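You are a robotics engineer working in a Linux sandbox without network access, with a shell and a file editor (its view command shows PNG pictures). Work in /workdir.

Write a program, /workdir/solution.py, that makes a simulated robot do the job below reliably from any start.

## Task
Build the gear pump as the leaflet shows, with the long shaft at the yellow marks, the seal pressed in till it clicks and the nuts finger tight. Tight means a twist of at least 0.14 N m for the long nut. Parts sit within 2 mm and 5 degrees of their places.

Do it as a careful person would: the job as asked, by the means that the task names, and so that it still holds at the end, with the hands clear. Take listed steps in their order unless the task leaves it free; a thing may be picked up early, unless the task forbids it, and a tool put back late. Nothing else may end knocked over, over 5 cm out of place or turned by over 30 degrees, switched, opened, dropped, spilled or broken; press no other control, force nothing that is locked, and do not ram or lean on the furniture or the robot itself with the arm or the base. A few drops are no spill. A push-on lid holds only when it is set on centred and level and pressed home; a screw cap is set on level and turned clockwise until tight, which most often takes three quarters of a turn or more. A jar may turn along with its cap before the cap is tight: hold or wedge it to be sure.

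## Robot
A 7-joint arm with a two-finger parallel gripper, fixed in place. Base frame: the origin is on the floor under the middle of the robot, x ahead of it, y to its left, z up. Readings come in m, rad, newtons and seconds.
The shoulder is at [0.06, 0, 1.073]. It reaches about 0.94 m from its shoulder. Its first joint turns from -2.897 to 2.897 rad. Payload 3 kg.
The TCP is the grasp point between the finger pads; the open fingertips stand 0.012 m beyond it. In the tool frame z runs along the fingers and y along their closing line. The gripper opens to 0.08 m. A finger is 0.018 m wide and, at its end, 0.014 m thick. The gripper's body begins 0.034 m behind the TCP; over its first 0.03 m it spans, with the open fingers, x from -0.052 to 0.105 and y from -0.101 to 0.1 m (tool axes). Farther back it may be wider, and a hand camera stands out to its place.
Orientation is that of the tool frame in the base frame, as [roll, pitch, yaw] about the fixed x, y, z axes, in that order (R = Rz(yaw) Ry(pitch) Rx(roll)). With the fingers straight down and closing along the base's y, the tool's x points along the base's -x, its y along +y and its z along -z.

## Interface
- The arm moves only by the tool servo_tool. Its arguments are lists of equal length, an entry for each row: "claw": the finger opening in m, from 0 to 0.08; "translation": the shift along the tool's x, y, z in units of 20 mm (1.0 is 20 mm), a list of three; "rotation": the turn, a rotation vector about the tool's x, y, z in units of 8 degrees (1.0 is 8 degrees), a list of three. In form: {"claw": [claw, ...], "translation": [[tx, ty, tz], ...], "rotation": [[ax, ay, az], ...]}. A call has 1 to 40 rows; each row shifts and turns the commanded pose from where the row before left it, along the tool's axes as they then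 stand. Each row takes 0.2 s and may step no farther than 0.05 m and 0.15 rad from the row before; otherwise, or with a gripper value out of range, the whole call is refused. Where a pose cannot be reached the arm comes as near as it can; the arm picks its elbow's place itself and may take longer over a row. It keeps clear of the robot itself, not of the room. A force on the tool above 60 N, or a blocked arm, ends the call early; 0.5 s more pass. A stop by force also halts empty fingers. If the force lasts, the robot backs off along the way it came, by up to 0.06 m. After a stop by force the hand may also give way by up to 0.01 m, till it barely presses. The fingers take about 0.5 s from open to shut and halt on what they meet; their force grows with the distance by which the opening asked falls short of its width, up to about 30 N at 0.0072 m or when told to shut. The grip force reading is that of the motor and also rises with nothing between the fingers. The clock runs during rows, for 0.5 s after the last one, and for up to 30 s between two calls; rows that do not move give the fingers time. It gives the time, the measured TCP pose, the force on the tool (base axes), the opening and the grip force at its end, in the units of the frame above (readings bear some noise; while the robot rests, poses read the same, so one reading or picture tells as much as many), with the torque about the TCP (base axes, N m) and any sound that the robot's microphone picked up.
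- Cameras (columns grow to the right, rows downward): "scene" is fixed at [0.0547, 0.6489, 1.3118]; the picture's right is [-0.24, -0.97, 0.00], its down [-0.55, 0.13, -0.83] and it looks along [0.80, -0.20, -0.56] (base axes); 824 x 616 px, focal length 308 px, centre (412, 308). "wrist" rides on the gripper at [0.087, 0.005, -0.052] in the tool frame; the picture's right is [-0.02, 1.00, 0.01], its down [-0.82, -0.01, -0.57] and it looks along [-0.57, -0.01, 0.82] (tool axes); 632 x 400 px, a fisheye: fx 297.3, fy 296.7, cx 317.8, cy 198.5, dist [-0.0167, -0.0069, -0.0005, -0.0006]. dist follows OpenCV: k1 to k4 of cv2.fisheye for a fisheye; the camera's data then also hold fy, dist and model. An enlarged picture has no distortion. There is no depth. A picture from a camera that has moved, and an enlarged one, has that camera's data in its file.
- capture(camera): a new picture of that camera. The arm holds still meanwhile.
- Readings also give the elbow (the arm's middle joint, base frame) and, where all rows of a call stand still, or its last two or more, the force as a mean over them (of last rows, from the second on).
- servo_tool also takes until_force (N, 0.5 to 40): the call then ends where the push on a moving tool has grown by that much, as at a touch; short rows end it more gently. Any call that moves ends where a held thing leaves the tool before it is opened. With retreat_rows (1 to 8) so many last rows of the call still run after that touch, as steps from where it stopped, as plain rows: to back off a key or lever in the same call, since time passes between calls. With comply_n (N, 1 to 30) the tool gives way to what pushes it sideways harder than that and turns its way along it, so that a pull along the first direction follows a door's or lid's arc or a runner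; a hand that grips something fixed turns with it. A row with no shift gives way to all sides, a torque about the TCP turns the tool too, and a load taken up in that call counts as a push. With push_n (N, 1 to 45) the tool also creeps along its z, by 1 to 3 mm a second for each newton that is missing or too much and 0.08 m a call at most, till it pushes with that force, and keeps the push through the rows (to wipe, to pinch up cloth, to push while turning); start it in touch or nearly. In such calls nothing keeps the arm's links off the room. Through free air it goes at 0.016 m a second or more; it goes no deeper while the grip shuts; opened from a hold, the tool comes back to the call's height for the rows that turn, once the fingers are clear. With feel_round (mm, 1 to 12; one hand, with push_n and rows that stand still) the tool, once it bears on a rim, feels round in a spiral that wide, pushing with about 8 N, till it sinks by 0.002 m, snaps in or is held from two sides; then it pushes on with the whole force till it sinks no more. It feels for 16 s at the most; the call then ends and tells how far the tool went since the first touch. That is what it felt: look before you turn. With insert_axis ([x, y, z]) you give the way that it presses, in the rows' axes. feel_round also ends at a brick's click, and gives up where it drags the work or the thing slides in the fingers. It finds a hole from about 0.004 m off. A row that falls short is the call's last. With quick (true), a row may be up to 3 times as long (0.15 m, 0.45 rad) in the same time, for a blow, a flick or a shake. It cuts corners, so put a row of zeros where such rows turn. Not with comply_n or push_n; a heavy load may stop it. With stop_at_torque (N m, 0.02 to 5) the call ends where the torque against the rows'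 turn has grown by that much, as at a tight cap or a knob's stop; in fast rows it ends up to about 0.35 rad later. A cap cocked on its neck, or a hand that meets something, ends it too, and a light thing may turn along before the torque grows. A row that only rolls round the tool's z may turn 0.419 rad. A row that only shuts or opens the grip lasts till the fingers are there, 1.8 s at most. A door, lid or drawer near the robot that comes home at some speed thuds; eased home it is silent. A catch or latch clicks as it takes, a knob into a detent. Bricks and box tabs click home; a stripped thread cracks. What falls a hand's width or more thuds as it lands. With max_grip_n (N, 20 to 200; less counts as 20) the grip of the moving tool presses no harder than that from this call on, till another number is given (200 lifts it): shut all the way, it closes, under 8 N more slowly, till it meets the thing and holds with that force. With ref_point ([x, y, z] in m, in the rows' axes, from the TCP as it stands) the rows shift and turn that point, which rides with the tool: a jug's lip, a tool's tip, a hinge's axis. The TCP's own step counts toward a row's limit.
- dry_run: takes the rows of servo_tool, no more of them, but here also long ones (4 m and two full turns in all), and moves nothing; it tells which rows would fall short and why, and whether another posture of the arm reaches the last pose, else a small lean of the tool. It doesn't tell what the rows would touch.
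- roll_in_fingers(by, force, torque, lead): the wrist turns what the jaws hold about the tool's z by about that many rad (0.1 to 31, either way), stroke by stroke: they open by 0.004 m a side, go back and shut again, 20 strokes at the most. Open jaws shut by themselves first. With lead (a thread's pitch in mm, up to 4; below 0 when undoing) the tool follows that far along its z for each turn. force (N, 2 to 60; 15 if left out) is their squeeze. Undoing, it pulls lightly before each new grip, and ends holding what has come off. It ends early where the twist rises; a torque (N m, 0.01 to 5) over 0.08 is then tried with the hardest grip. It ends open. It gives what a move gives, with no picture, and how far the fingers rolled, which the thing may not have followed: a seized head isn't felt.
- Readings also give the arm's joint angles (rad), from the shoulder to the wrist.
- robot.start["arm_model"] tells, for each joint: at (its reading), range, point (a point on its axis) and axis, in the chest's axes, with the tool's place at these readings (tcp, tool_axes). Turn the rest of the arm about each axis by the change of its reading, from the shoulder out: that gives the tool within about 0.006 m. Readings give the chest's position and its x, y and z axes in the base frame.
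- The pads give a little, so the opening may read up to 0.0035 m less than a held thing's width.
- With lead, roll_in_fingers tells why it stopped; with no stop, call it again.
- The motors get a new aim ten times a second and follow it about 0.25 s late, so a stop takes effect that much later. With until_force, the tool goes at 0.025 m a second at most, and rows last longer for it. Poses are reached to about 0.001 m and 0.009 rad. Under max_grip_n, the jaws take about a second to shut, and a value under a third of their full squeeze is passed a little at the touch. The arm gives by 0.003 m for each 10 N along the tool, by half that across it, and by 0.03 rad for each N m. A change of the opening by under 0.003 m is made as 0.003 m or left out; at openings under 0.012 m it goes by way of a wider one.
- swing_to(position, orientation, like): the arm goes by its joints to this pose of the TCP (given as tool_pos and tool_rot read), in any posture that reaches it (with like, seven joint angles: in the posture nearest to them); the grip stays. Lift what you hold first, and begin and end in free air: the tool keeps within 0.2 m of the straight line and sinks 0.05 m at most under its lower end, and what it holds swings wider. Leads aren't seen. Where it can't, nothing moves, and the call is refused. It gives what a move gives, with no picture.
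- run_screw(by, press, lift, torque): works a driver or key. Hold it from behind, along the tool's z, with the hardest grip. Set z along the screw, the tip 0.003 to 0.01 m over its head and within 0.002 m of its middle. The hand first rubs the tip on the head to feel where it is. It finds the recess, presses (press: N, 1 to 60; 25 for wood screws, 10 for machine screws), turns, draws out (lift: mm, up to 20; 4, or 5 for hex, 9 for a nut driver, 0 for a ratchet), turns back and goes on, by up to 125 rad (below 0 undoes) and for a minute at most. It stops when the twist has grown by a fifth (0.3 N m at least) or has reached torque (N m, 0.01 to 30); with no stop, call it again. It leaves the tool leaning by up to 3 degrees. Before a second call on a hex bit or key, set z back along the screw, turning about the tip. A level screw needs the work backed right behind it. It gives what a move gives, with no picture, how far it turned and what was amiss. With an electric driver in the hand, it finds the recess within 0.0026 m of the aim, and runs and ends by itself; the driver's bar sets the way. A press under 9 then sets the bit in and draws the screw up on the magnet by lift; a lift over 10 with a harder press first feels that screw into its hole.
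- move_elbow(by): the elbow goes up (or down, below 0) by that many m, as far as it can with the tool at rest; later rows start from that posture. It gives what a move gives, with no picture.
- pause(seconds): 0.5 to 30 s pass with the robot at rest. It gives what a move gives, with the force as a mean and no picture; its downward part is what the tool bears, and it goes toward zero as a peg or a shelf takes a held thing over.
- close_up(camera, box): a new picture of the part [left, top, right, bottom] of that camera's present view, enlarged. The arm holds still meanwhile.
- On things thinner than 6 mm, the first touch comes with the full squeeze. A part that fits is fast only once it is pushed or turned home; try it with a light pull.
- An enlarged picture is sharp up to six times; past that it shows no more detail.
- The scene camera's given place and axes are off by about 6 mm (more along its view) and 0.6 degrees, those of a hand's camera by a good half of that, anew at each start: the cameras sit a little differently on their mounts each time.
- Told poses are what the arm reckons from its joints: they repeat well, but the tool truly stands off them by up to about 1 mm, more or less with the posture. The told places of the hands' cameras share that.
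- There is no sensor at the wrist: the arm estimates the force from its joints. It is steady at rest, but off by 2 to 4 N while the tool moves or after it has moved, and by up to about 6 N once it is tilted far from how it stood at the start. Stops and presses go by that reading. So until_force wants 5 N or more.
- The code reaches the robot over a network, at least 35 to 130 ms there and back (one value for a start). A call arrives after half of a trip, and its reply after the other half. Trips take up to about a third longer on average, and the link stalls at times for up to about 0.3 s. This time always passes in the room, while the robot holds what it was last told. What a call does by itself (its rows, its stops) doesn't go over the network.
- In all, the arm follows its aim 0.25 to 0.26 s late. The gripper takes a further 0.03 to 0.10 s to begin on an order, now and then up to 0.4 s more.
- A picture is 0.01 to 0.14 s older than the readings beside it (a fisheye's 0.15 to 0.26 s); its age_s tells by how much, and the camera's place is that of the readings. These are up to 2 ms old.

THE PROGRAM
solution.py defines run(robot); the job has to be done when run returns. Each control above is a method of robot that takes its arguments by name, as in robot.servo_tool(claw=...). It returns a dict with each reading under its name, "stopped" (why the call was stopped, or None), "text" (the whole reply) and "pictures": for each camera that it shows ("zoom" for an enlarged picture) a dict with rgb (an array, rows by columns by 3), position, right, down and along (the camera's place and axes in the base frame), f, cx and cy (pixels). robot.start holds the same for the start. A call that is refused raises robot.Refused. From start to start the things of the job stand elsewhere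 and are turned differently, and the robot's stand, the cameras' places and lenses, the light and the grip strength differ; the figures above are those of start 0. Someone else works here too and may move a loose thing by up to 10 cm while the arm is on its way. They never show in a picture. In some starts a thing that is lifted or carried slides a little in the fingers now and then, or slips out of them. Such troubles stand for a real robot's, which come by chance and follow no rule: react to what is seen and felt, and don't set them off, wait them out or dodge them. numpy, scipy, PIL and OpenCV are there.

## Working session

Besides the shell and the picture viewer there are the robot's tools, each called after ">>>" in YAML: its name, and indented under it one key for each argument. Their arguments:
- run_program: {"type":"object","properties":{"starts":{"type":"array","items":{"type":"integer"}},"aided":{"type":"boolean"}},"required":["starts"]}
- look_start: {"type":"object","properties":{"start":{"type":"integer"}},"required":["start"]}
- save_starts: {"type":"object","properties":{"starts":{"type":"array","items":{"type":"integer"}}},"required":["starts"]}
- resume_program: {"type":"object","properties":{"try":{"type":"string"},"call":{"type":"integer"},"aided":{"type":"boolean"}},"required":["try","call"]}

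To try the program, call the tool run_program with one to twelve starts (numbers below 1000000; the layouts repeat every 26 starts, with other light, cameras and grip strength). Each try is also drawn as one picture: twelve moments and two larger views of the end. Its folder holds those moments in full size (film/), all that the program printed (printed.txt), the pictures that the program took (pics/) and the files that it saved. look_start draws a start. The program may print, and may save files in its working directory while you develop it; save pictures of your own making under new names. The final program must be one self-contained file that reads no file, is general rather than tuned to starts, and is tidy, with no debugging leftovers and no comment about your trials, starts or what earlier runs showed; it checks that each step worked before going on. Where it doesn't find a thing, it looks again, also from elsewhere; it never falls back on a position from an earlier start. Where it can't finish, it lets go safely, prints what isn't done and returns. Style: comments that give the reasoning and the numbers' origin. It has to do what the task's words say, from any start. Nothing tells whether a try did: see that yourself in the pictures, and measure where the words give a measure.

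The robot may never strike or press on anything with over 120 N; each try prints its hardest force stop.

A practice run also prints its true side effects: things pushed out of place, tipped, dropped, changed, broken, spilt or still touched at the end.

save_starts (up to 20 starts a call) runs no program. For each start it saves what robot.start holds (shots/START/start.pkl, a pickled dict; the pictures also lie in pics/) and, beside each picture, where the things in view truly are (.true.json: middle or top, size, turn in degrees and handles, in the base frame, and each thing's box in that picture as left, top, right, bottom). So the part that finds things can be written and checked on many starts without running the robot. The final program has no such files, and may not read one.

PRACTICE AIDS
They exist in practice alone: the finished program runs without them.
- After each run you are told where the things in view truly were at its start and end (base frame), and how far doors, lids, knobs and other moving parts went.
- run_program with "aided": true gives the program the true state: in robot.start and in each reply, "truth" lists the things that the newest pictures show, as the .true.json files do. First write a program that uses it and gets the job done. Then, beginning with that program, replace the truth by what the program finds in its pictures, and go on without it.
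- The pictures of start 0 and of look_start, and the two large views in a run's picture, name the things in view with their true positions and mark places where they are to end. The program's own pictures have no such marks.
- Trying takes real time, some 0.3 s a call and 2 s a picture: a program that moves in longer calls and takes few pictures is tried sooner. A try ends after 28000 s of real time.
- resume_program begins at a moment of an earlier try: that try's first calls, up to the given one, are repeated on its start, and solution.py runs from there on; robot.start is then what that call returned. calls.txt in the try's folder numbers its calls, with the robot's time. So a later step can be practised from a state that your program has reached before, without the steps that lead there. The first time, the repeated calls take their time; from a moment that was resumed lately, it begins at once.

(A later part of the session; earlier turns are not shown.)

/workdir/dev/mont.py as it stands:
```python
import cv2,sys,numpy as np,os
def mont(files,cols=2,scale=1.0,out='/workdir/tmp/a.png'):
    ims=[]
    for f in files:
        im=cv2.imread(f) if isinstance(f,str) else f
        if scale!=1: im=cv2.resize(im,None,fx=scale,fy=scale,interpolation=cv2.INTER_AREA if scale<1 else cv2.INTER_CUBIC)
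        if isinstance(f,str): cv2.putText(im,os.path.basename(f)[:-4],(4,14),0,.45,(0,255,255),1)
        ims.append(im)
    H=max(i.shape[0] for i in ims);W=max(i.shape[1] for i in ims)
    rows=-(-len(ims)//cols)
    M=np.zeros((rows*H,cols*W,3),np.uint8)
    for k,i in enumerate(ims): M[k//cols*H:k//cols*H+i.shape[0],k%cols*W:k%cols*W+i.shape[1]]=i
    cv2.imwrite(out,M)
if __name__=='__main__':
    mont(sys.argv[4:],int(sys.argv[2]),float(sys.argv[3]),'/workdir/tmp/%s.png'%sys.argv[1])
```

View /workdir/tmp/a.png

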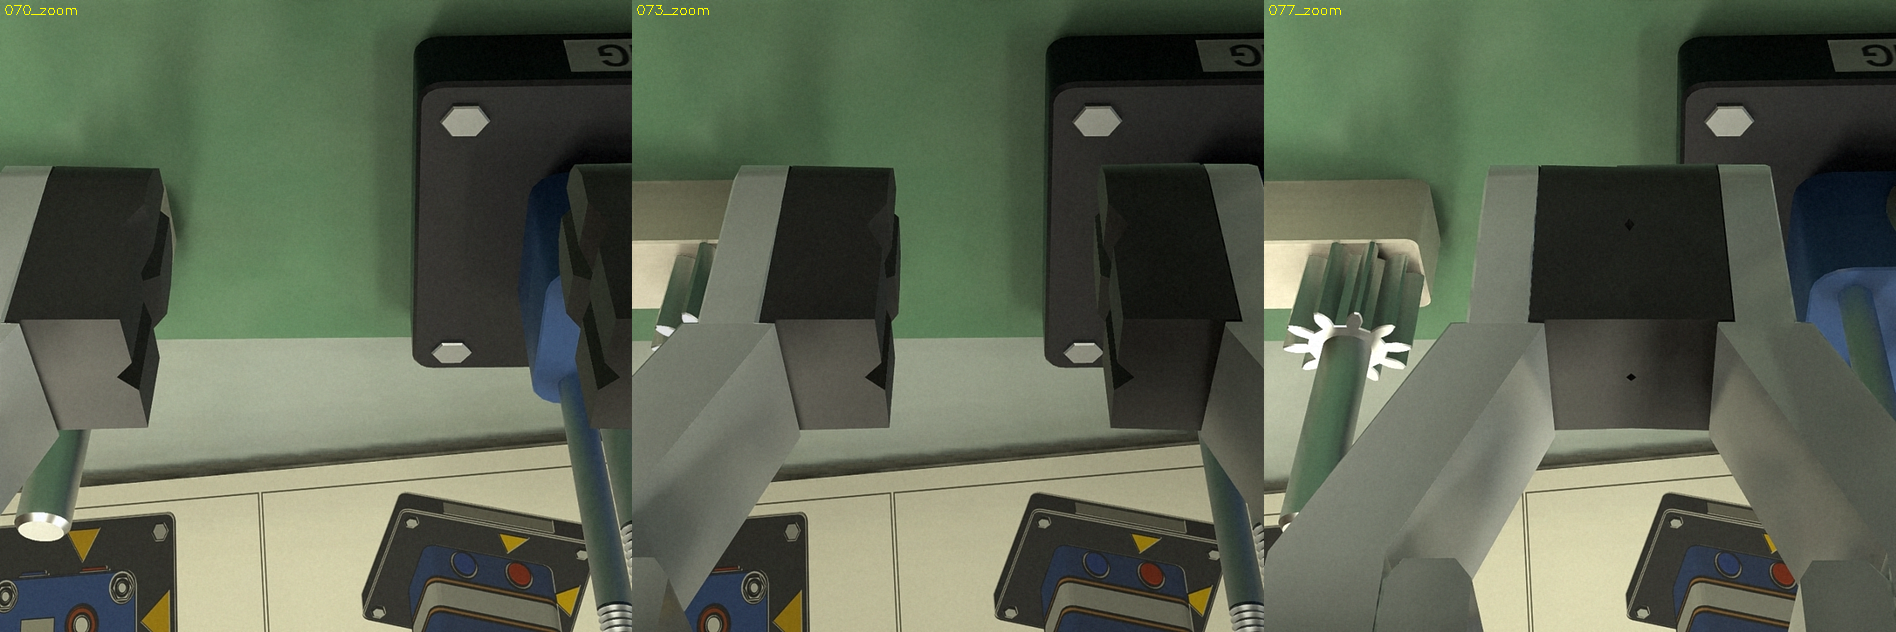

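```bash
cd /workdir; cat > dev/base.py <<'E'
import numpy as np, cv2, pickle, time
from scipy.spatial.transform import Rotation as Rot
def Rm(r): return Rot.from_euler('xyz', r).as_matrix()
def rv(*v): return Rot.from_rotvec(v).as_matrix()
def down(yaw):
    c,s=np.cos(yaw),np.sin(yaw)
    return np.array([[c,s,0],[s,-c,0],[0,0,-1.]])
class Arm:
    def __init__(s,robot):
        s.r=robot; s.take(robot.start); s.claw=min(.08,robot.start['grip_width']); s.cp=s.p.copy(); s.cR=s.R.copy()
        w=s.w=robot.start['pictures'].get('wrist') or robot.capture(camera='wrist')['pictures']['wrist']
        s.mR=s.R.T@np.c_[w['right'],w['down'],w['along']]; s.mp=s.R.T@(w['position']-s.p)
    def take(s,o):
        s.o=o; s.p=np.array(o['tool_pos']); s.R=Rm(o['tool_rot']); return o
    def sync(s): s.cp=s.p.copy(); s.cR=s.R.copy()
    def go(s,p,R=None,claw=None,step=0.04,rest=0,**kw):
        R=s.cR if R is None else R
        if claw is not None: s.claw=claw
        r=Rot.from_matrix(s.cR.T@R).as_rotvec(); d=np.array(p)-s.cp
        n=int(max(1,np.ceil(np.linalg.norm(d)/step),np.ceil(np.linalg.norm(r)/0.14)))
        T=[];Rc=s.cR.copy()
        for i in range(n):
            T.append((Rc.T@d/n/0.02).tolist()); Rc=Rc@Rot.from_rotvec(r/n).as_matrix()
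        o=s.take(s.r.servo_tool(claw=[min(s.claw,0.08)]*(n+rest),translation=T+[[0,0,0]]*rest,rotation=[(r/n/np.radians(8)).tolist()]*n+[[0,0,0]]*rest,**kw))
        s.cp=np.array(p,float); s.cR=R
        if o['stopped'] or np.linalg.norm(s.p-s.cp)>.003: print('SYNC',o['stopped'],s.p-s.cp); s.sync()
        return o
    def zoom(s,X,half):
        Rc=s.R@s.mR; pc=s.p+s.R@s.mp
        q=Rc.T@(np.array(X)-pc); w=s.w
        th=np.arctan2(np.hypot(q[0],q[1]),q[2]); k=w['dist']
        td=th*(1+k[0]*th**2+k[1]*th**4+k[2]*th**6+k[3]*th**8)
        c=np.array([w['cx'],w['cy']])+w['f']*td*q[:2]/np.hypot(q[0],q[1])
        h=w['f']*half/np.linalg.norm(q)
        box=[max(0,c[0]-h),max(0,c[1]-h),min(632,c[0]+h),min(400,c[1]+h)]
        r=s.r.close_up(camera='wrist',box=[int(b) for b in box])
        return r
    def look(s,X,R,dist,half):
        # camera's axis through X
        Rc=R@s.mR
        s.go(np.array(X)-Rc[:,2]*dist-R@s.mp,R,rest=4)
        return s.zoom(X,half)
def frame(T):
    pl=[t for t in T if t['name']=='side plate']
    dg=[t for t in T if t['name']=='drive gear']
    pl.sort(key=lambda t:np.linalg.norm(np.array(t['centre'])-dg[0]['centre']))
    u=np.array(dg[0]['centre'][:2])-pl[1]['centre'][:2]; L2=np.linalg.norm(u); u/=L2
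    v=np.array([-u[1],u[0]]); o=(np.array(pl[0]['centre'][:2])+dg[0]['centre'][:2])/2
    M=np.eye(3);M[:2,0]=u;M[:2,1]=v
    return np.r_[o,pl[0]['foot_top_z'][0]-.008],M,np.arctan2(u[1],u[0])
E
cat dev/base.py > solution.py; cat >> solution.py <<'E'
def run(robot):
    a=Arm(robot)
    T=robot.start['truth']
    o,M,yaw=frame(T)
    R0=down(yaw-np.pi/2)
    D=[]
    J=o+[0,0,.045]
    def keep(tag,r):
        D.append(dict(tag=tag,pic=r['pictures']['zoom'],o={k:v for k,v in a.o.items() if k not in('pictures','truth','text')},cp=a.cp,cR=a.cR))
        print(tag,a.o['t'],r['text'],((a.p-a.cp)*1000).round(1),a.o['joint angles'])
    a.go(o+M@[0,-.1,.25],R0)
    for dy,tilt,dist in [(0,0,.22),(0,.55,.22),(0,.3,.3),(0,.55,.15),(-.8,0,.22),(-1.57,0,.22),(-1.57,.5,.2),(-2.3,0,.22),(.8,0,.22),(1.57,0,.22),(1.57,.5,.2),(2.3,0,.22),(0,0,.22)]:
        keep('jig',a.look(J,down(yaw-np.pi/2+dy)@rv(0,tilt,0),dist,.075))
    a.go(o+M@[0,-.1,.2],R0)
    keep('jigside',a.look(J+[0,0,.03],R0@rv(0,-.45,0),.26,.08))
    a.go(o+M@[0,-.1,.2],R0)
    keep('holes',a.look(J,R0@rv(0,.4,0),.16,.028))
    for t in T:
        if t['name'] in [d['tag'] for d in D]: continue
        a.go(a.cp*[1,1,0]+[0,0,o[2]+.2])
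        X=np.array(t['centre']); h=max(t['size'])*.65+.005
        a.go(X*[1,1,0]+[0,0,o[2]+.2]-M[:,1]*.08,R0)
        keep(t['name'],a.look(X,R0,.18,h))
        keep(t['name'],a.look(X,R0@rv(0,.55,0),.14,h))
        keep(t['name'],a.look(X,down(yaw-np.pi/2-.6)@rv(0,-.2,0),.22,h))
    pickle.dump(dict(D=D,T=T,o=o,M=M,start=robot.start),open('cal.pkl','wb'))
E
```

```text
(no output)
```

>>> run_program:
  starts: [6,15,0]
  aided: true

```text
start 6: the program ran to its end; ended at 147 s after 113 calls; force stops 0; side effects: none; picture: runs/006_start6/film.png
truly, at the start (base frame, m): drive gear middle [0.708, 0.276, 0.794], turned -48.0 degrees; idler gear middle [0.745, 0.235, 0.783], turned -48.0 degrees; journal bush middle [0.56, 0.256, 0.762], turned 80.0 degrees; dowel pin middle [0.782, 0.193, 0.778], turned -57.0 degrees; side plate middle [0.494, 0.521, 0.765], turned -48.0 degrees; journal bush middle [0.439, 0.264, 0.762], turned -26.0 degrees; dowel pin middle [0.798, 0.144, 0.778], turned -106.0 degrees; side plate middle [0.404, 0.62, 0.765], turned -48.0 degrees; gear housing middle [0.386, 0.454, 0.765], turned 140.0 degrees; pump front cover middle [0.36, 0.274, 0.764], turned 26.0 degrees; thick washer middle [0.255, 0.506, 0.765], turned -30.0 degrees; thick washer middle [0.289, 0.467, 0.765], turned 136.0 degrees; thick washer middle [0.322, 0.43, 0.765], turned 150.0 degrees; thick washer middle [0.355, 0.394, 0.765], turned -32.0 degrees; shaft seal middle [0.698, 0.138, 0.76], turned -31.0 degrees; long nut middle [0.529, 0.124, 0.762], turned 177.0 degrees
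truly, at the end (base frame, m): drive gear middle [0.708, 0.276, 0.794], turned -48.0 degrees; idler gear middle [0.745, 0.235, 0.783], turned -48.0 degrees; journal bush middle [0.56, 0.256, 0.762], turned 80.0 degrees; dowel pin middle [0.782, 0.193, 0.778], turned -57.0 degrees; side plate middle [0.494, 0.521, 0.765], turned -48.0 degrees; journal bush middle [0.439, 0.264, 0.762], turned -26.0 degrees; dowel pin middle [0.798, 0.144, 0.778], turned -106.0 degrees; gear housing middle [0.386, 0.454, 0.765], turned 140.0 degrees; pump front cover middle [0.36, 0.274, 0.764], turned 26.0 degrees; shaft seal middle [0.698, 0.138, 0.76], turned -31.0 degrees; long nut middle [0.529, 0.124, 0.762], turned 177.0 degrees; long nut middle [0.638, 0.138, 0.762], turned -69.0 degrees; long nut middle [0.621, 0.039, 0.762], turned 66.0 degrees; long nut middle [0.704, 0.023, 0.762], turned 102.0 degrees; gear pump board middle [0.535, 0.331, 0.76], turned -48.0 degrees; pump rear cover middle [0.6, 0.389, 0.805], turned -47.0 degrees
[0.56, 0.579, -0.311, 1.756, 0.225, 0.646, 0.023]
side plate 89.0 2.45 times; it has an f, cx and cy of its own [-0.9 -2.   0.3] [0.958, 0.63, -0.086, 1.689, 0.07, 0.826, 0.117]
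SYNC None [-0.01207376 -0.01123762  0.01444161]
side plate 90.7 1.84 times; it has an f, cx and cy of its own [0. 0. 0.] [0.871, 1.321, -0.04, 0.503, 0.091, 1.728, 0.122]
side plate 93.7 3.10 times; it has an f, cx and cy of its own [-0.2 -0.5  0.3] [1.21, 0.471, -0.271, 1.95, -0.04, 0.599, 0.88]
gear housing 98.2 2.43 times; it has an f, cx and cy of its own [-0.3 -0.4  0.2] [1.147, 0.344, -0.185, 2.185, 0.106, 0.62, 0.162]
gear housing 100.3 1.72 times; it has an f, cx and cy of its own [-0.3  0.1  0.3] [0.997, 0.866, -0.119, 1.391, 0.18, 1.433, 0.094]
gear housing 103.1 3.10 times; it has an f, cx and cy of its own [-0.2  0.2  0.2] [1.428, 0.201, -0.384, 2.37, -0.19, 0.469, 1.098]
pump front cover 108.5 2.42 times; it has an f, cx and cy of its own [-1.2 -0.3 -0.8] [1.555, -0.01, -0.803, 2.71, -0.021, 0.436, 0.049]
pump front cover 110.7 1.71 times; it has an f, cx and cy of its own [-1.   0.1 -0.3] [1.374, 0.586, -0.641, 2.087, 0.372, 1.173, -0.257]
pump front cover 113.5 3.10 times; it has an f, cx and cy of its own [-0.9  0.3 -0.3] [1.494, -0.269, -0.761, 2.857, -0.792, 0.426, 1.332]
thick washer 119.7 7.98 times; it has an f, cx and cy of its own [ 0.  -0.1  0. ] [1.908, 0.394, -0.682, 2.227, 0.414, 0.642, 0.202]
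thick washer 121.9 7.98 times; it has an f, cx and cy of its own [ 0.  -0.2  0.3] [1.485, 0.852, -0.482, 1.525, 0.532, 1.426, 0.091]
thick washer 124.7 7.98 times; it has an f, cx and cy of its own [-0.2 -0.   0.5] [2.367, 0.36, -1.021, 2.353, 0.23, 0.543, 1.066]
shaft seal 132.8 7.98 times; it has an f, cx and cy of its own [-0.4 -1.1  1.3] [2.491, -0.932, -2.098, 1.759, -0.937, 1.037, 0.03]
SYNC None [-0.00967376 -0.00943762  0.01334161]
shaft seal 134.5 7.98 times; it has an f, cx and cy of its own [0. 0. 0.] [2.85, -1.463, -1.812, 1.03, -1.36, 1.845, -0.01]
shaft seal 137.3 7.98 times; it has an f, cx and cy of its own [0.4 0.1 1. ] [2.124, -1.375, -1.63, 2.039, -1.58, 1.309, 0.909]
long nut 141.8 7.98 times; it has an f, cx and cy of its own [0.4 0.  1. ] [1.948, -1.407, -1.606, 2.33, -1.468, 1.436, 0.403]
long nut 144.0 7.98 times; it has an f, cx and cy of its own [-0.3 -0.3  0.8] [2.513, -1.368, -1.803, 1.737, -1.223, 1.836, 0.335]
long nut 146.8 7.98 times; it has an f, cx and cy of its own [0.5 0.3 2.1] [1.754, -1.328, -1.532, 2.588, -1.587, 1.293, 1.105]

start 15: the program ran to its end; ended at 158 s after 113 calls; force stops 1, the hardest at 99 N; side effects: none; picture: runs/006_start15/film.png
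truly, at the start (base frame, m): drive gear middle [0.724, 0.29, 0.79], turned -41.0 degrees; idler gear middle [0.764, 0.254, 0.78], turned -41.0 degrees; journal bush middle [0.615, 0.107, 0.759], turned -138.0 degrees; dowel pin middle [0.805, 0.219, 0.775], turned -41.0 degrees; side plate middle [0.492, 0.499, 0.762], turned -41.0 degrees; journal bush middle [0.808, 0.18, 0.759], turned 138.0 degrees; dowel pin middle [0.838, 0.165, 0.775], turned 153.0 degrees; side plate middle [0.395, 0.584, 0.762], turned -41.0 degrees; gear housing middle [0.414, 0.433, 0.762], turned 143.0 degrees; pump front cover middle [0.496, 0.304, 0.763], turned -146.0 degrees; thick washer middle [0.266, 0.458, 0.762], turned 130.0 degrees; thick washer middle [0.302, 0.428, 0.762], turned 135.0 degrees; thick washer middle [0.338, 0.395, 0.762], turned 136.0 degrees; thick washer middle [0.374, 0.363, 0.762], turned 121.0 degrees; shaft seal middle [0.797, 0.084, 0.758], turned -78.0 degrees; long nut middle [0.618, 0.232, 0.759], turned 136.0 degrees
truly, at the end (base frame, m): drive gear middle [0.724, 0.29, 0.79], turned -41.0 degrees; idler gear middle [0.764, 0.254, 0.78], turned -41.0 degrees; journal bush middle [0.615, 0.107, 0.759], turned -138.0 degrees; dowel pin middle [0.805, 0.219, 0.775], turned -41.0 degrees; side plate middle [0.492, 0.499, 0.762], turned -41.0 degrees; journal bush middle [0.808, 0.18, 0.759], turned 138.0 degrees; dowel pin middle [0.838, 0.165, 0.775], turned 153.0 degrees; gear housing middle [0.414, 0.433, 0.762], turned 143.0 degrees; pump front cover middle [0.496, 0.304, 0.763], turned -146.0 degrees; shaft seal middle [0.797, 0.084, 0.758], turned -78.0 degrees; long nut middle [0.618, 0.232, 0.759], turned 136.0 degrees; long nut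 middle [0.693, 0.136, 0.759], turned -60.0 degrees; long nut middle [0.686, 0.045, 0.759], turned -81.0 degrees; long nut middle [0.794, 0.047, 0.759], turned -10.0 degrees; gear pump board middle [0.553, 0.323, 0.758], turned -41.0 degrees; pump rear cover middle [0.607, 0.384, 0.801], turned -41.0 degrees
te 97.5 1.73 times; it has an f, cx and cy of its own [0. 0. 0.] [0.862, 1.274, -0.04, 0.639, 0.038, 1.735, -0.007]
side plate 100.7 3.06 times; it has an f, cx and cy of its own [-0.8  0.9 -0.4] [1.189, 0.414, -0.262, 2.136, -0.068, 0.456, 0.778]
gear housing 105.6 2.39 times; it has an f, cx and cy of its own [-0.3  0.6 -0.6] [1.108, 0.351, -0.222, 2.25, 0.143, 0.557, -0.059]
gear housing 108.0 1.70 times; it has an f, cx and cy of its own [0.1 0.3 0.2] [1.009, 0.84, -0.178, 1.471, 0.141, 1.398, -0.052]
gear housing 111.0 3.05 times; it has an f, cx and cy of its own [-0.2  1.4 -0.4] [1.428, 0.208, -0.45, 2.482, -0.14, 0.332, 0.881]
pump front cover 115.9 2.40 times; it has an f, cx and cy of its own [-0.8  0.1  0.3] [1.3, 0.367, -0.675, 2.328, 0.428, 0.567, -0.543]
SYNC stopped in row 6: the force on the tool passed its limit at 99 N (the readings are from after the stop); the commanded pose is now the measured one [-0.00294958 -0.00316398  0.00467966]
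pump front cover 117.8 1.77 times; it has an f, cx and cy of its own [0. 0. 0.] [1.154, 0.806, -0.595, 1.691, 0.305, 1.288, -0.401]
pump front cover 120.8 3.06 times; it has an f, cx and cy of its own [-0.2  0.2  0. ] [1.716, 0.201, -0.984, 2.618, 0.293, 0.246, 0.237]
thick washer 126.3 7.56 times; it has an f, cx and cy of its own [0.1 0.7 0. ] [2.044, 0.342, -0.84, 2.429, 0.515, 0.538, -0.058]
thick washer 128.7 7.56 times; it has an f, cx and cy of its own [0.4 1.2 0.4] [1.628, 0.782, -0.63, 1.768, 0.543, 1.346, -0.11]
thick washer 131.7 7.56 times; it has an f, cx and cy of its own [0.4 1.1 0.5] [2.618, 0.351, -1.232, 2.585, 0.407, 0.386, 0.805]
shaft seal 141.8 7.56 times; it has an f, cx and cy of its own [-0.6  0.2  0.5] [2.606, -1.112, -2.203, 1.344, -0.923, 1.14, -0.332]
SYNC None [-0.01954958 -0.02446398  0.02387966]
shaft seal 143.8 7.56 times; it has an f, cx and cy of its own [0. 0. 0.] [2.85, -1.391, -2.033, 0.843, -1.213, 1.588, -0.368]
shaft seal 147.4 7.56 times; it has an f, cx and cy of its own [-0.1  0.8  0.3] [2.227, -1.168, -1.902, 1.768, -1.316, 1.018, 0.518]
long nut 153.0 7.56 times; it has an f, cx and cy of its own [0.1 1.1 0.6] [2.382, -1.155, -1.843, 1.963, -1.26, 1.182, 0.243]
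SYNC None [-0.00294958 -0.00266398  0.00567966]
long nut 154.7 7.56 times; it has an f, cx and cy of its own [0. 0. 0.] [2.854, -1.571, -1.662, 1.269, -1.466, 1.974, 0.148]
long nut 157.7 7.56 times; it has an f, cx and cy of its own [-0.5  0.  -0.3] [2.138, -1.388, -1.649, 2.274, -1.656, 1.295, 1.052]

start 0: the program ran to its end; ended at 135 s after 113 calls; force stops 0; side effects: none; picture: runs/006_start0/film.png
truly, at the start (base frame, m): drive gear middle [0.784, 0.354, 0.79], turned -50.0 degrees; idler gear middle [0.821, 0.31, 0.779], turned -50.0 degrees; journal bush middle [0.694, 0.168, 0.757], turned -76.0 degrees; dowel pin middle [0.853, 0.239, 0.774], turned 159.0 degrees; side plate middle [0.572, 0.617, 0.76], turned -50.0 degrees; journal bush middle [0.642, 0.135, 0.757], turned -178.0 degrees; dowel pin middle [0.895, 0.221, 0.774], turned 91.0 degrees; side plate middle [0.483, 0.725, 0.76], turned -50.0 degrees; gear housing middle [0.374, 0.648, 0.76], turned -27.0 degrees; pump front cover middle [0.493, 0.434, 0.761], turned -61.0 degrees; thick washer middle [0.324, 0.611, 0.76], turned 121.0 degrees; thick washer middle [0.357, 0.572, 0.76], turned -68.0 degrees; thick washer middle [0.39, 0.533, 0.76], turned -56.0 degrees; thick washer middle [0.424, 0.493, 0.76], turned 108.0 degrees; shaft seal middle [0.782, 0.26, 0.755], turned 153.0 degrees; long nut middle [0.55, 0.26, 0.757], turned 144.0 degrees
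truly, at the end (base frame, m): drive gear middle [0.784, 0.354, 0.79], turned -50.0 degrees; idler gear middle [0.821, 0.31, 0.779], turned -50.0 degrees; journal bush middle [0.694, 0.168, 0.757], turned -76.0 degrees; dowel pin middle [0.853, 0.239, 0.774], turned 159.0 degrees; side plate middle [0.572, 0.617, 0.76], turned -50.0 degrees; journal bush middle [0.642, 0.135, 0.757], turned -178.0 degrees; dowel pin middle [0.895, 0.221, 0.774], turned 91.0 degrees; side plate middle [0.483, 0.725, 0.76], turned -50.0 degrees; gear housing middle [0.374, 0.648, 0.76], turned -27.0 degrees; pump front cover middle [0.493, 0.434, 0.761], turned -61.0 degrees; thick washer middle [0.324, 0.611, 0.76], turned 121.0 degrees; thick washer middle [0.357, 0.572, 0.76], turned -68.0 degrees; thick washer middle [0.39, 0.533, 0.76], turned -56.0 degrees; thick washer middle [0.424, 0.493, 0.76], turned 108.0 degrees; shaft seal middle [0.782, 0.26, 0.755], turned 153.0 degrees; long nut middle [0.55, 0.26, 0.757], turned 144.0 degrees
t has an f, cx and cy of its own [0.7 0.3 1.4] [0.974, 1.073, -0.176, 0.944, 0.176, 1.136, 0.133]
SYNC None [-0.03679152 -0.03008225  0.04162123]
side plate 82.8 2.23 times; it has an f, cx and cy of its own [0. 0. 0.] [0.925, 1.293, -0.161, 0.538, 0.169, 1.382, 0.155]
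side plate 85.4 2.96 times; it has an f, cx and cy of its own [-0.3  0.1  0.6] [1.276, 0.859, -0.419, 1.388, 0.209, 0.831, 0.798]
gear housing 89.9 2.32 times; it has an f, cx and cy of its own [-0.7  0.5  0.5] [1.328, 0.75, -0.244, 1.546, 0.216, 0.871, 0.33]
SYNC None [-0.01629152 -0.01298225  0.01662123]
gear housing 91.3 1.81 times; it has an f, cx and cy of its own [0. 0. 0.] [1.1, 1.379, -0.127, 0.415, 0.255, 1.682, 0.36]
gear housing 94.3 2.96 times; it has an f, cx and cy of its own [ 0.1 -0.1  0.4] [1.534, 0.648, -0.349, 1.719, 0.04, 0.728, 1.148]
pump front cover 99.4 2.32 times; it has an f, cx and cy of its own [0.3 0.2 0. ] [1.136, 0.482, -0.354, 2.035, 0.262, 0.665, -0.068]
pump front cover 101.6 1.64 times; it has an f, cx and cy of its own [-0.1  0.1  0.4] [0.923, 1.056, -0.267, 1.075, 0.253, 1.592, -0.03]
pump front cover 104.4 2.96 times; it has an f, cx and cy of its own [0.1 0.5 0.2] [1.501, 0.368, -0.607, 2.265, 0.133, 0.44, 0.742]
thick washer 109.3 7.93 times; it has an f, cx and cy of its own [ 0.4 -0.   0.2] [1.496, 0.618, -0.354, 1.808, 0.295, 0.768, 0.307]
SYNC None [-0.00219152 -0.00148225  0.00252123]
thick washer 110.8 7.93 times; it has an f, cx and cy of its own [0. 0. 0.] [1.168, 1.255, -0.227, 0.695, 0.393, 1.702, 0.314]
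thick washer 113.7 7.93 times; it has an f, cx and cy of its own [ 0.6 -0.1  0.5] [1.862, 0.581, -0.614, 1.939, 0.223, 0.654, 1.084]
shaft seal 120.6 7.93 times; it has an f, cx and cy of its own [ 1.2  0.6 -0.4] [0.679, 0.997, -0.522, 1.213, 0.499, 1.061, -0.567]
SYNC None [-0.02849152 -0.02288225  0.03112123]
shaft seal 121.8 7.93 times; it has an f, cx and cy of its own [0. 0. 0.] [0.499, 1.354, -0.494, 0.501, 0.421, 1.506, -0.407]
shaft seal 124.6 7.93 times; it has an f, cx and cy of its own [ 0.3 -0.2  0.1] [0.963, 0.778, -0.672, 1.703, 0.62, 0.677, -0.058]
long nut 129.5 7.93 times; it has an f, cx and cy of its own [-0.1 -0.1 -0.3] [1.21, 0.443, -0.707, 2.238, 0.508, 0.616, -0.553]
long nut 131.7 7.93 times; it has an f, cx and cy of its own [-0.1 -0.2  0.1] [0.988, 0.932, -0.604, 1.487, 0.363, 1.415, -0.386]
long nut 134.5 7.93 times; it has an f, cx and cy of its own [-0.2  0.5  0.6] [1.62, 0.307, -0.984, 2.51, 0.469, 0.321, 0.157]
```

```bash
cd /workdir; ls -la --time-style=full-iso runs/ runs/00[678]*
```

```text
runs/:
total 32
drwxr-xr-x 8 agent agent 4096 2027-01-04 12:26:52.198872681 +0000 .
drwxr-xr-x 8 agent agent 4096 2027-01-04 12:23:09.569634356 +0000 ..
drwxr-xr-x 3 agent agent 4096 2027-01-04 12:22:47.642863742 +0000 003_start20
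drwxr-xr-x 4 agent agent 4096 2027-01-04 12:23:54.154866173 +0000 004_start0
drwxr-xr-x 4 agent agent 4096 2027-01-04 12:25:31.278869723 +0000 005_start0
drwxr-xr-x 4 agent agent 4096 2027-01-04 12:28:39.714876610 +0000 006_start0
drwxr-xr-x 4 agent agent 4096 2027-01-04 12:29:03.914877495 +0000 006_start15
drwxr-xr-x 4 agent agent 4096 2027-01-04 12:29:05.874877567 +0000 006_start6

runs/006_start0:
total 56544
drwxr-xr-x 4 agent agent     4096 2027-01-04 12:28:39.714876610 +0000 .
drwxr-xr-x 8 agent agent     4096 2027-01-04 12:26:52.198872681 +0000 ..
-rw-r--r-- 1 agent agent 56261612 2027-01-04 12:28:32.846876359 +0000 cal.pkl
-rw-r--r-- 1 agent agent     2305 1970-01-01 00:00:00.000000000 +0000 calls.txt
drwxr-xr-x 2 agent agent     4096 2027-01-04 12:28:39.702876610 +0000 film
-rw-r--r-- 1 agent agent  1604187 1970-01-01 00:00:00.000000000 +0000 film.png
drwxr-xr-x 2 agent agent     4096 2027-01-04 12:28:32.746777373 +0000 pics
-rw-r--r-- 1 agent agent     6386 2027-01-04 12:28:32.758876356 +0000 printed.txt
-rw-r--r-- 1 agent agent     3978 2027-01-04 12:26:40.410568109 +0000 solution.py

runs/006_start15:
total 56664
drwxr-xr-x 4 agent agent     4096 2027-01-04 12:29:03.914877495 +0000 .
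drwxr-xr-x 8 agent agent     4096 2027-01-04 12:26:52.198872681 +0000 ..
-rw-r--r-- 1 agent agent 56261826 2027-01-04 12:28:51.222877031 +0000 cal.pkl
-rw-r--r-- 1 agent agent     2324 1970-01-01 00:00:00.000000000 +0000 calls.txt
drwxr-xr-x 2 agent agent     4096 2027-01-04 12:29:03.902877494 +0000 film
-rw-r--r-- 1 agent agent  1726985 1970-01-01 00:00:00.000000000 +0000 film.png
drwxr-xr-x 2 agent agent     4096 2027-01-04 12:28:51.181782455 +0000 pics
-rw-r--r-- 1 agent agent     6318 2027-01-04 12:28:51.194877030 +0000 printed.txt
-rw-r--r-- 1 agent agent     3978 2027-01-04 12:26:45.268988680 +0000 solution.py

runs/006_start6:
total 56508
drwxr-xr-x 4 agent agent     4096 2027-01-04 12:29:05.874877567 +0000 .
drwxr-xr-x 8 agent agent     4096 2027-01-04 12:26:52.198872681 +0000 ..
-rw-r--r-- 1 agent agent 56260993 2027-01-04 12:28:53.962877131 +0000 cal.pkl
-rw-r--r-- 1 agent agent     2315 1970-01-01 00:00:00.000000000 +0000 calls.txt
drwxr-xr-x 2 agent agent     4096 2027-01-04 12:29:05.862877566 +0000 film
-rw-r--r-- 1 agent agent  1567661 1970-01-01 00:00:00.000000000 +0000 film.png
drwxr-xr-x 2 agent agent     4096 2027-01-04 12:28:53.920073171 +0000 pics
-rw-r--r-- 1 agent agent     6200 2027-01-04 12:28:53.930877130 +0000 printed.txt
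-rw-r--r-- 1 agent agent     3978 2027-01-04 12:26:52.204002286 +0000 solution.py
```

```bash
cd /workdir; df -h . | tail -1; F=(runs/006_start6/pics/*_zoom.png); python3 dev/mont.py a 5 0.6 ${F[@]:0:15}; python3 dev/mont.py b 6 0.5 ${F[@]:15:30}; head -16 runs/006_start6/printed.txt | sed 's/times; it has an f, cx and cy of its own//'
```

```text
/dev/vda        252G  1.7G   80G   3% /
jig 3.7 2.85  [-0.2 -0.2 -0.2] [0.628, 0.449, 0.016, 1.792, -0.012, 0.901, -0.075]
SYNC None [-0.01323027 -0.01248014  0.00245706]
jig 5.3 2.80  [0. 0. 0.] [0.654, 1.164, 0.005, 0.527, -0.031, 1.869, -0.068]
jig 7.5 4.07  [-0.8  0.1 -0.2] [0.642, 0.67, 0.014, 1.183, -0.031, 1.59, -0.061]
SYNC None [-0.01671833 -0.01405544  0.06294354]
jig 9.0 2.63  [0. 0. 0.] [0.667, 1.203, -0.026, 0.482, -0.01, 1.904, -0.079]
jig 12.0 2.85  [-0.1 -0.1 -0.1] [0.799, 0.482, -0.157, 1.745, 0.099, 0.925, 0.679]
jig 14.6 2.85  [ 0.4  0.1 -0.1] [0.895, 0.538, -0.271, 1.672, 0.171, 0.955, 1.414]
jig 16.7 2.55  [-0.5  0.1  0.8] [0.525, 0.672, -0.099, 1.508, 0.59, 1.185, 1.004]
jig 19.5 2.87  [-0.3  0.6  0.9] [1.0, 0.599, -0.419, 1.609, 0.274, 0.993, 2.073]
jig 25.5 2.86  [-0.4 -0.2  0.4] [0.55, 0.459, 0.075, 1.777, -0.04, 0.909, -0.876]
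jig 28.1 2.86  [-0.2  0.2  0.3] [0.429, 0.506, 0.202, 1.71, -0.124, 0.941, -1.607]
jig 30.3 2.54  [ 0.1 -0.1  0.3] [0.787, 0.567, 0.038, 1.695, -0.613, 1.028, -1.108]
jig 33.1 2.86  [0.4 0.1 0.4] [0.326, 0.567, 0.335, 1.639, -0.209, 0.974, -2.288]
jig 37.9 2.85  [-0.   0.1  0. ] [0.668, 0.45, -0.031, 1.787, 0.019, 0.908, -0.091]
jigside 41.2 3.23  [-0.2  0.6  0.5] [0.635, 0.058, 0.009, 2.457, 0.18, 0.183, -0.246]
```

View /workdir/tmp/a.png

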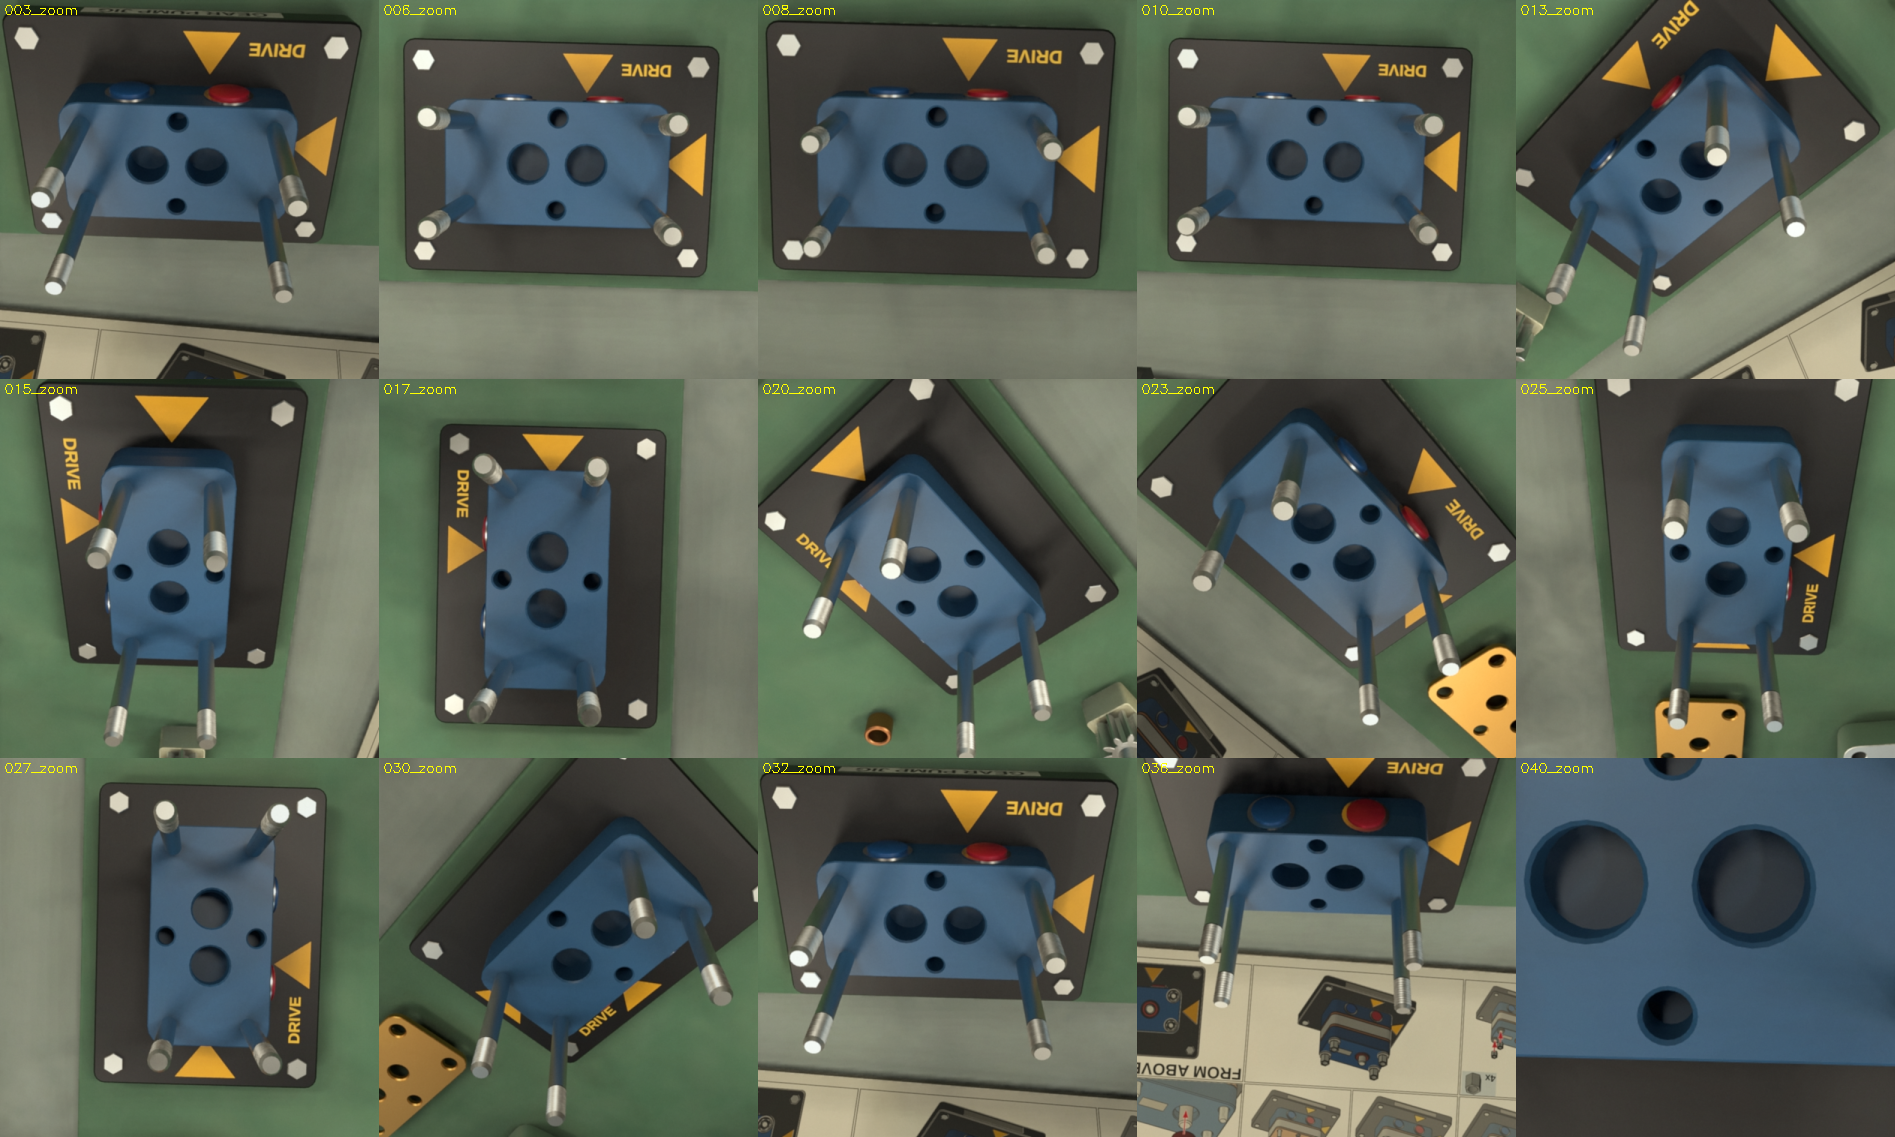

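View /workdir/tmp/b.png

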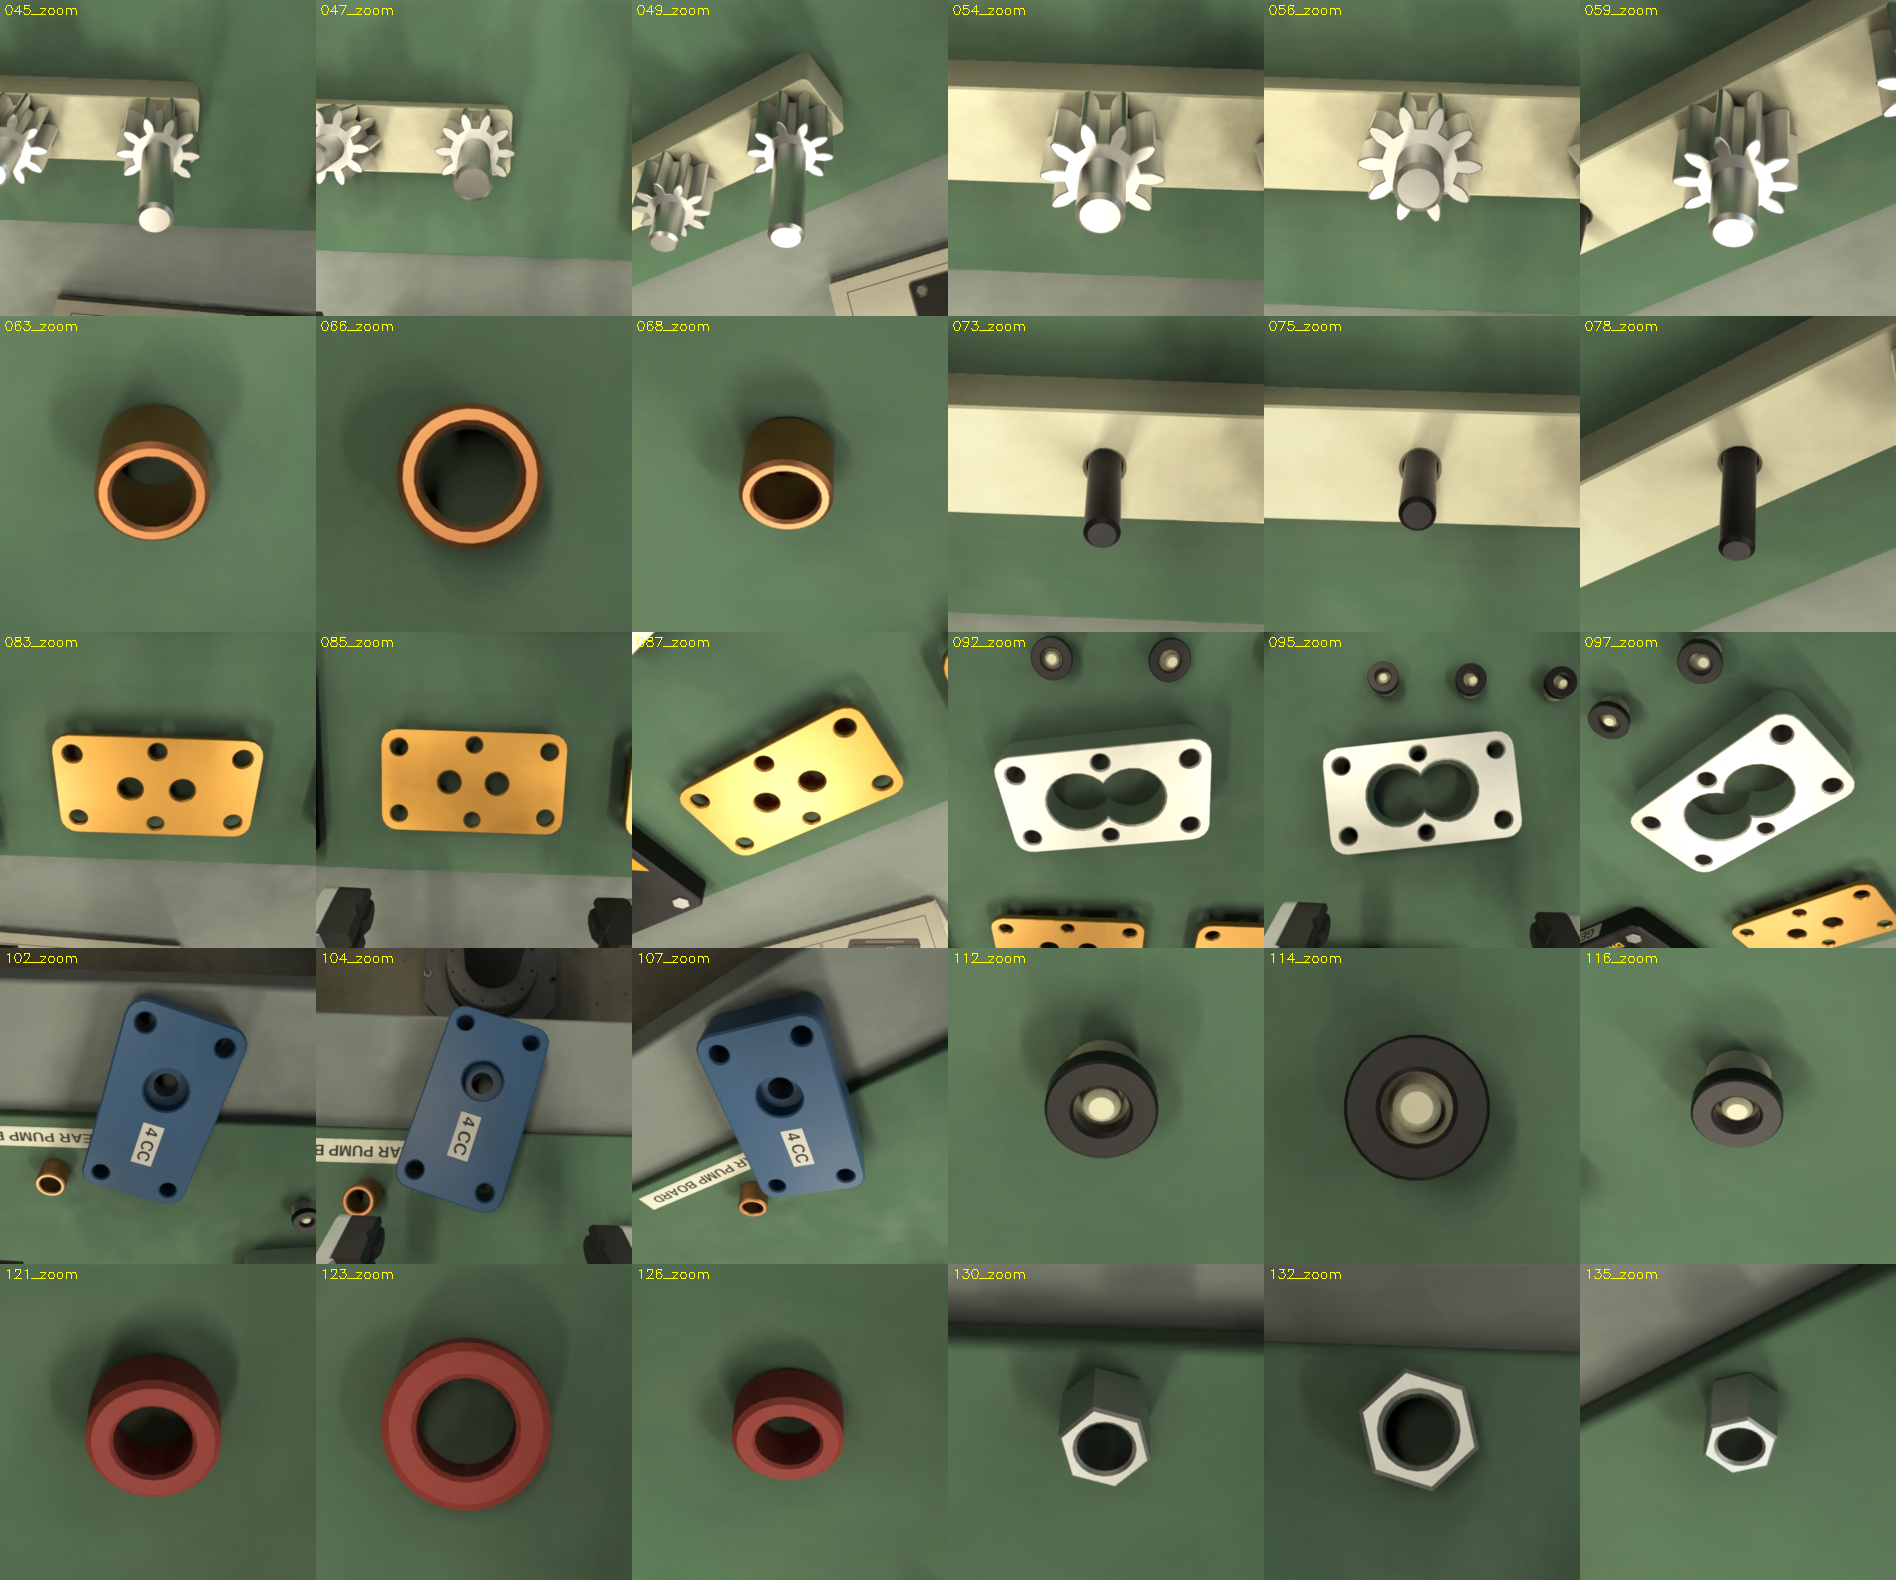

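```bash
cd /workdir; cat > tmp/tri.py <<'E'
import pickle,numpy as np
C=pickle.load(open('runs/006_start6/cal.pkl','rb'));D=C['D'];o=C['o'];M=C['M']
A=[(182,31),(240,32),(210,73),(337,117),(326,175),(26,38),(336,47),(52,220),(305,229),(40,199),(297,208),(53,288),(283,295),(147,164),(207,166),(178,121),(177,206)]
B=[(941,38),(997,40),(968,80),(1100,125),(1095,191),(788,45),(1091,53),(793,250),(1077,258),(810,144),(1052,151),(812,248),(1046,256),(905,164),(966,166),(937,116),(934,213)]
E=[(447,572),(448,526),(484,549),(522,434),(584,436),(454,704),(459,443),(637,709),(646,449),(480,713),(483,464),(589,716),(597,468),(546,608),(548,551),(501,579),(592,581)]
def ray(p,uv):
    d=p['right']*(uv[0]-p['cx'])/p['f']+p['down']*(uv[1]-p['cy'])/p['f']+p['along']; return p['position'],d/np.linalg.norm(d)
for a,b,e in zip(A,B,E):
    rs=[ray(D[0]['pic'],np.array(a)/.6),ray(D[2]['pic'],(np.array(b)-[758,0])/.6),ray(D[6]['pic'],(np.array(e)-[379,379])/.6)]
    H=sum(np.eye(3)-np.outer(d,d) for p,d in rs); g=sum((np.eye(3)-np.outer(d,d))@p for p,d in rs)
    X=np.linalg.solve(H,g); print((M.T@(X-o)*1000).round(1))
print(D[0]['pic']['f'],D[0]['pic']['cx'])
E
python3 tmp/tri.py; grep -o "{'name': 'pump rear cover[^}]*}" -m1 -r runs/004_start0/printed.txt | head -2;  grep -o "{'name': 'gear pump board[^}]*}" -m1 -r runs/004_start0/printed.txt shots | head -2; python3 dev/mont.py a 2 1.5 runs/006_start0/pics/00[3]_zoom.png runs/006_start15/pics/03[56]_zoom.png
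```

```text
[  5.3 -61.4  17.6]
[-18.6 -61.5  16.9]
[ -7.  -43.4  16.1]
[-65.6 -25.5  17.8]
[-66.    5.3  16.3]
[ 71.9 -56.5  17.8]
[-59.8 -56.9  17.4]
[71.6 36.8 17.7]
[-59.8  36.5  18.3]
[ 46.5 -27.7 100.2]
[-33.6 -28.2 101.6]
[ 46.1   7.8 101.4]
[-33.7   8.1 101.1]
[ 18.8 -10.   40.7]
[-7.  -9.8 40.4]
[  6.  -30.6  41.3]
[ 5.9 10.5 41.4]
842.0 315.4[ WARN:0@0.023] global loadsave.cpp:275 findDecoder imread_('runs/006_start15/pics/03[56]_zoom.png'): can't open/read file: check file path/integrity
Traceback (most recent call last):
  File "/workdir/dev/mont.py", line 15, in <module>
    mont(sys.argv[4:],int(sys.argv[2]),float(sys.argv[3]),'/workdir/tmp/%s.png'%sys.argv[1])
    ~~~~^^^^^^^^^^^^^^^^^^^^^^^^^^^^^^^^^^^^^^^^^^^^^^^^^^^^^^^^^^^^^^^^^^^^^^^^^^^^^^^^^^^^
  File "/workdir/dev/mont.py", line 6, in mont
    if scale!=1: im=cv2.resize(im,None,fx=scale,fy=scale,interpolation=cv2.INTER_AREA if scale<1 else cv2.INTER_CUBIC)
                    ~~~~~~~~~~^^^^^^^^^^^^^^^^^^^^^^^^^^^^^^^^^^^^^^^^^^^^^^^^^^^^^^^^^^^^^^^^^^^^^^^^^^^^^^^^^^^^^^^^
cv2.error: OpenCV(4.12.0) /io/opencv/modules/imgproc/src/resize.cpp:4208: error: (-215:Assertion failed) !ssize.empty() in function 'resize'
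```

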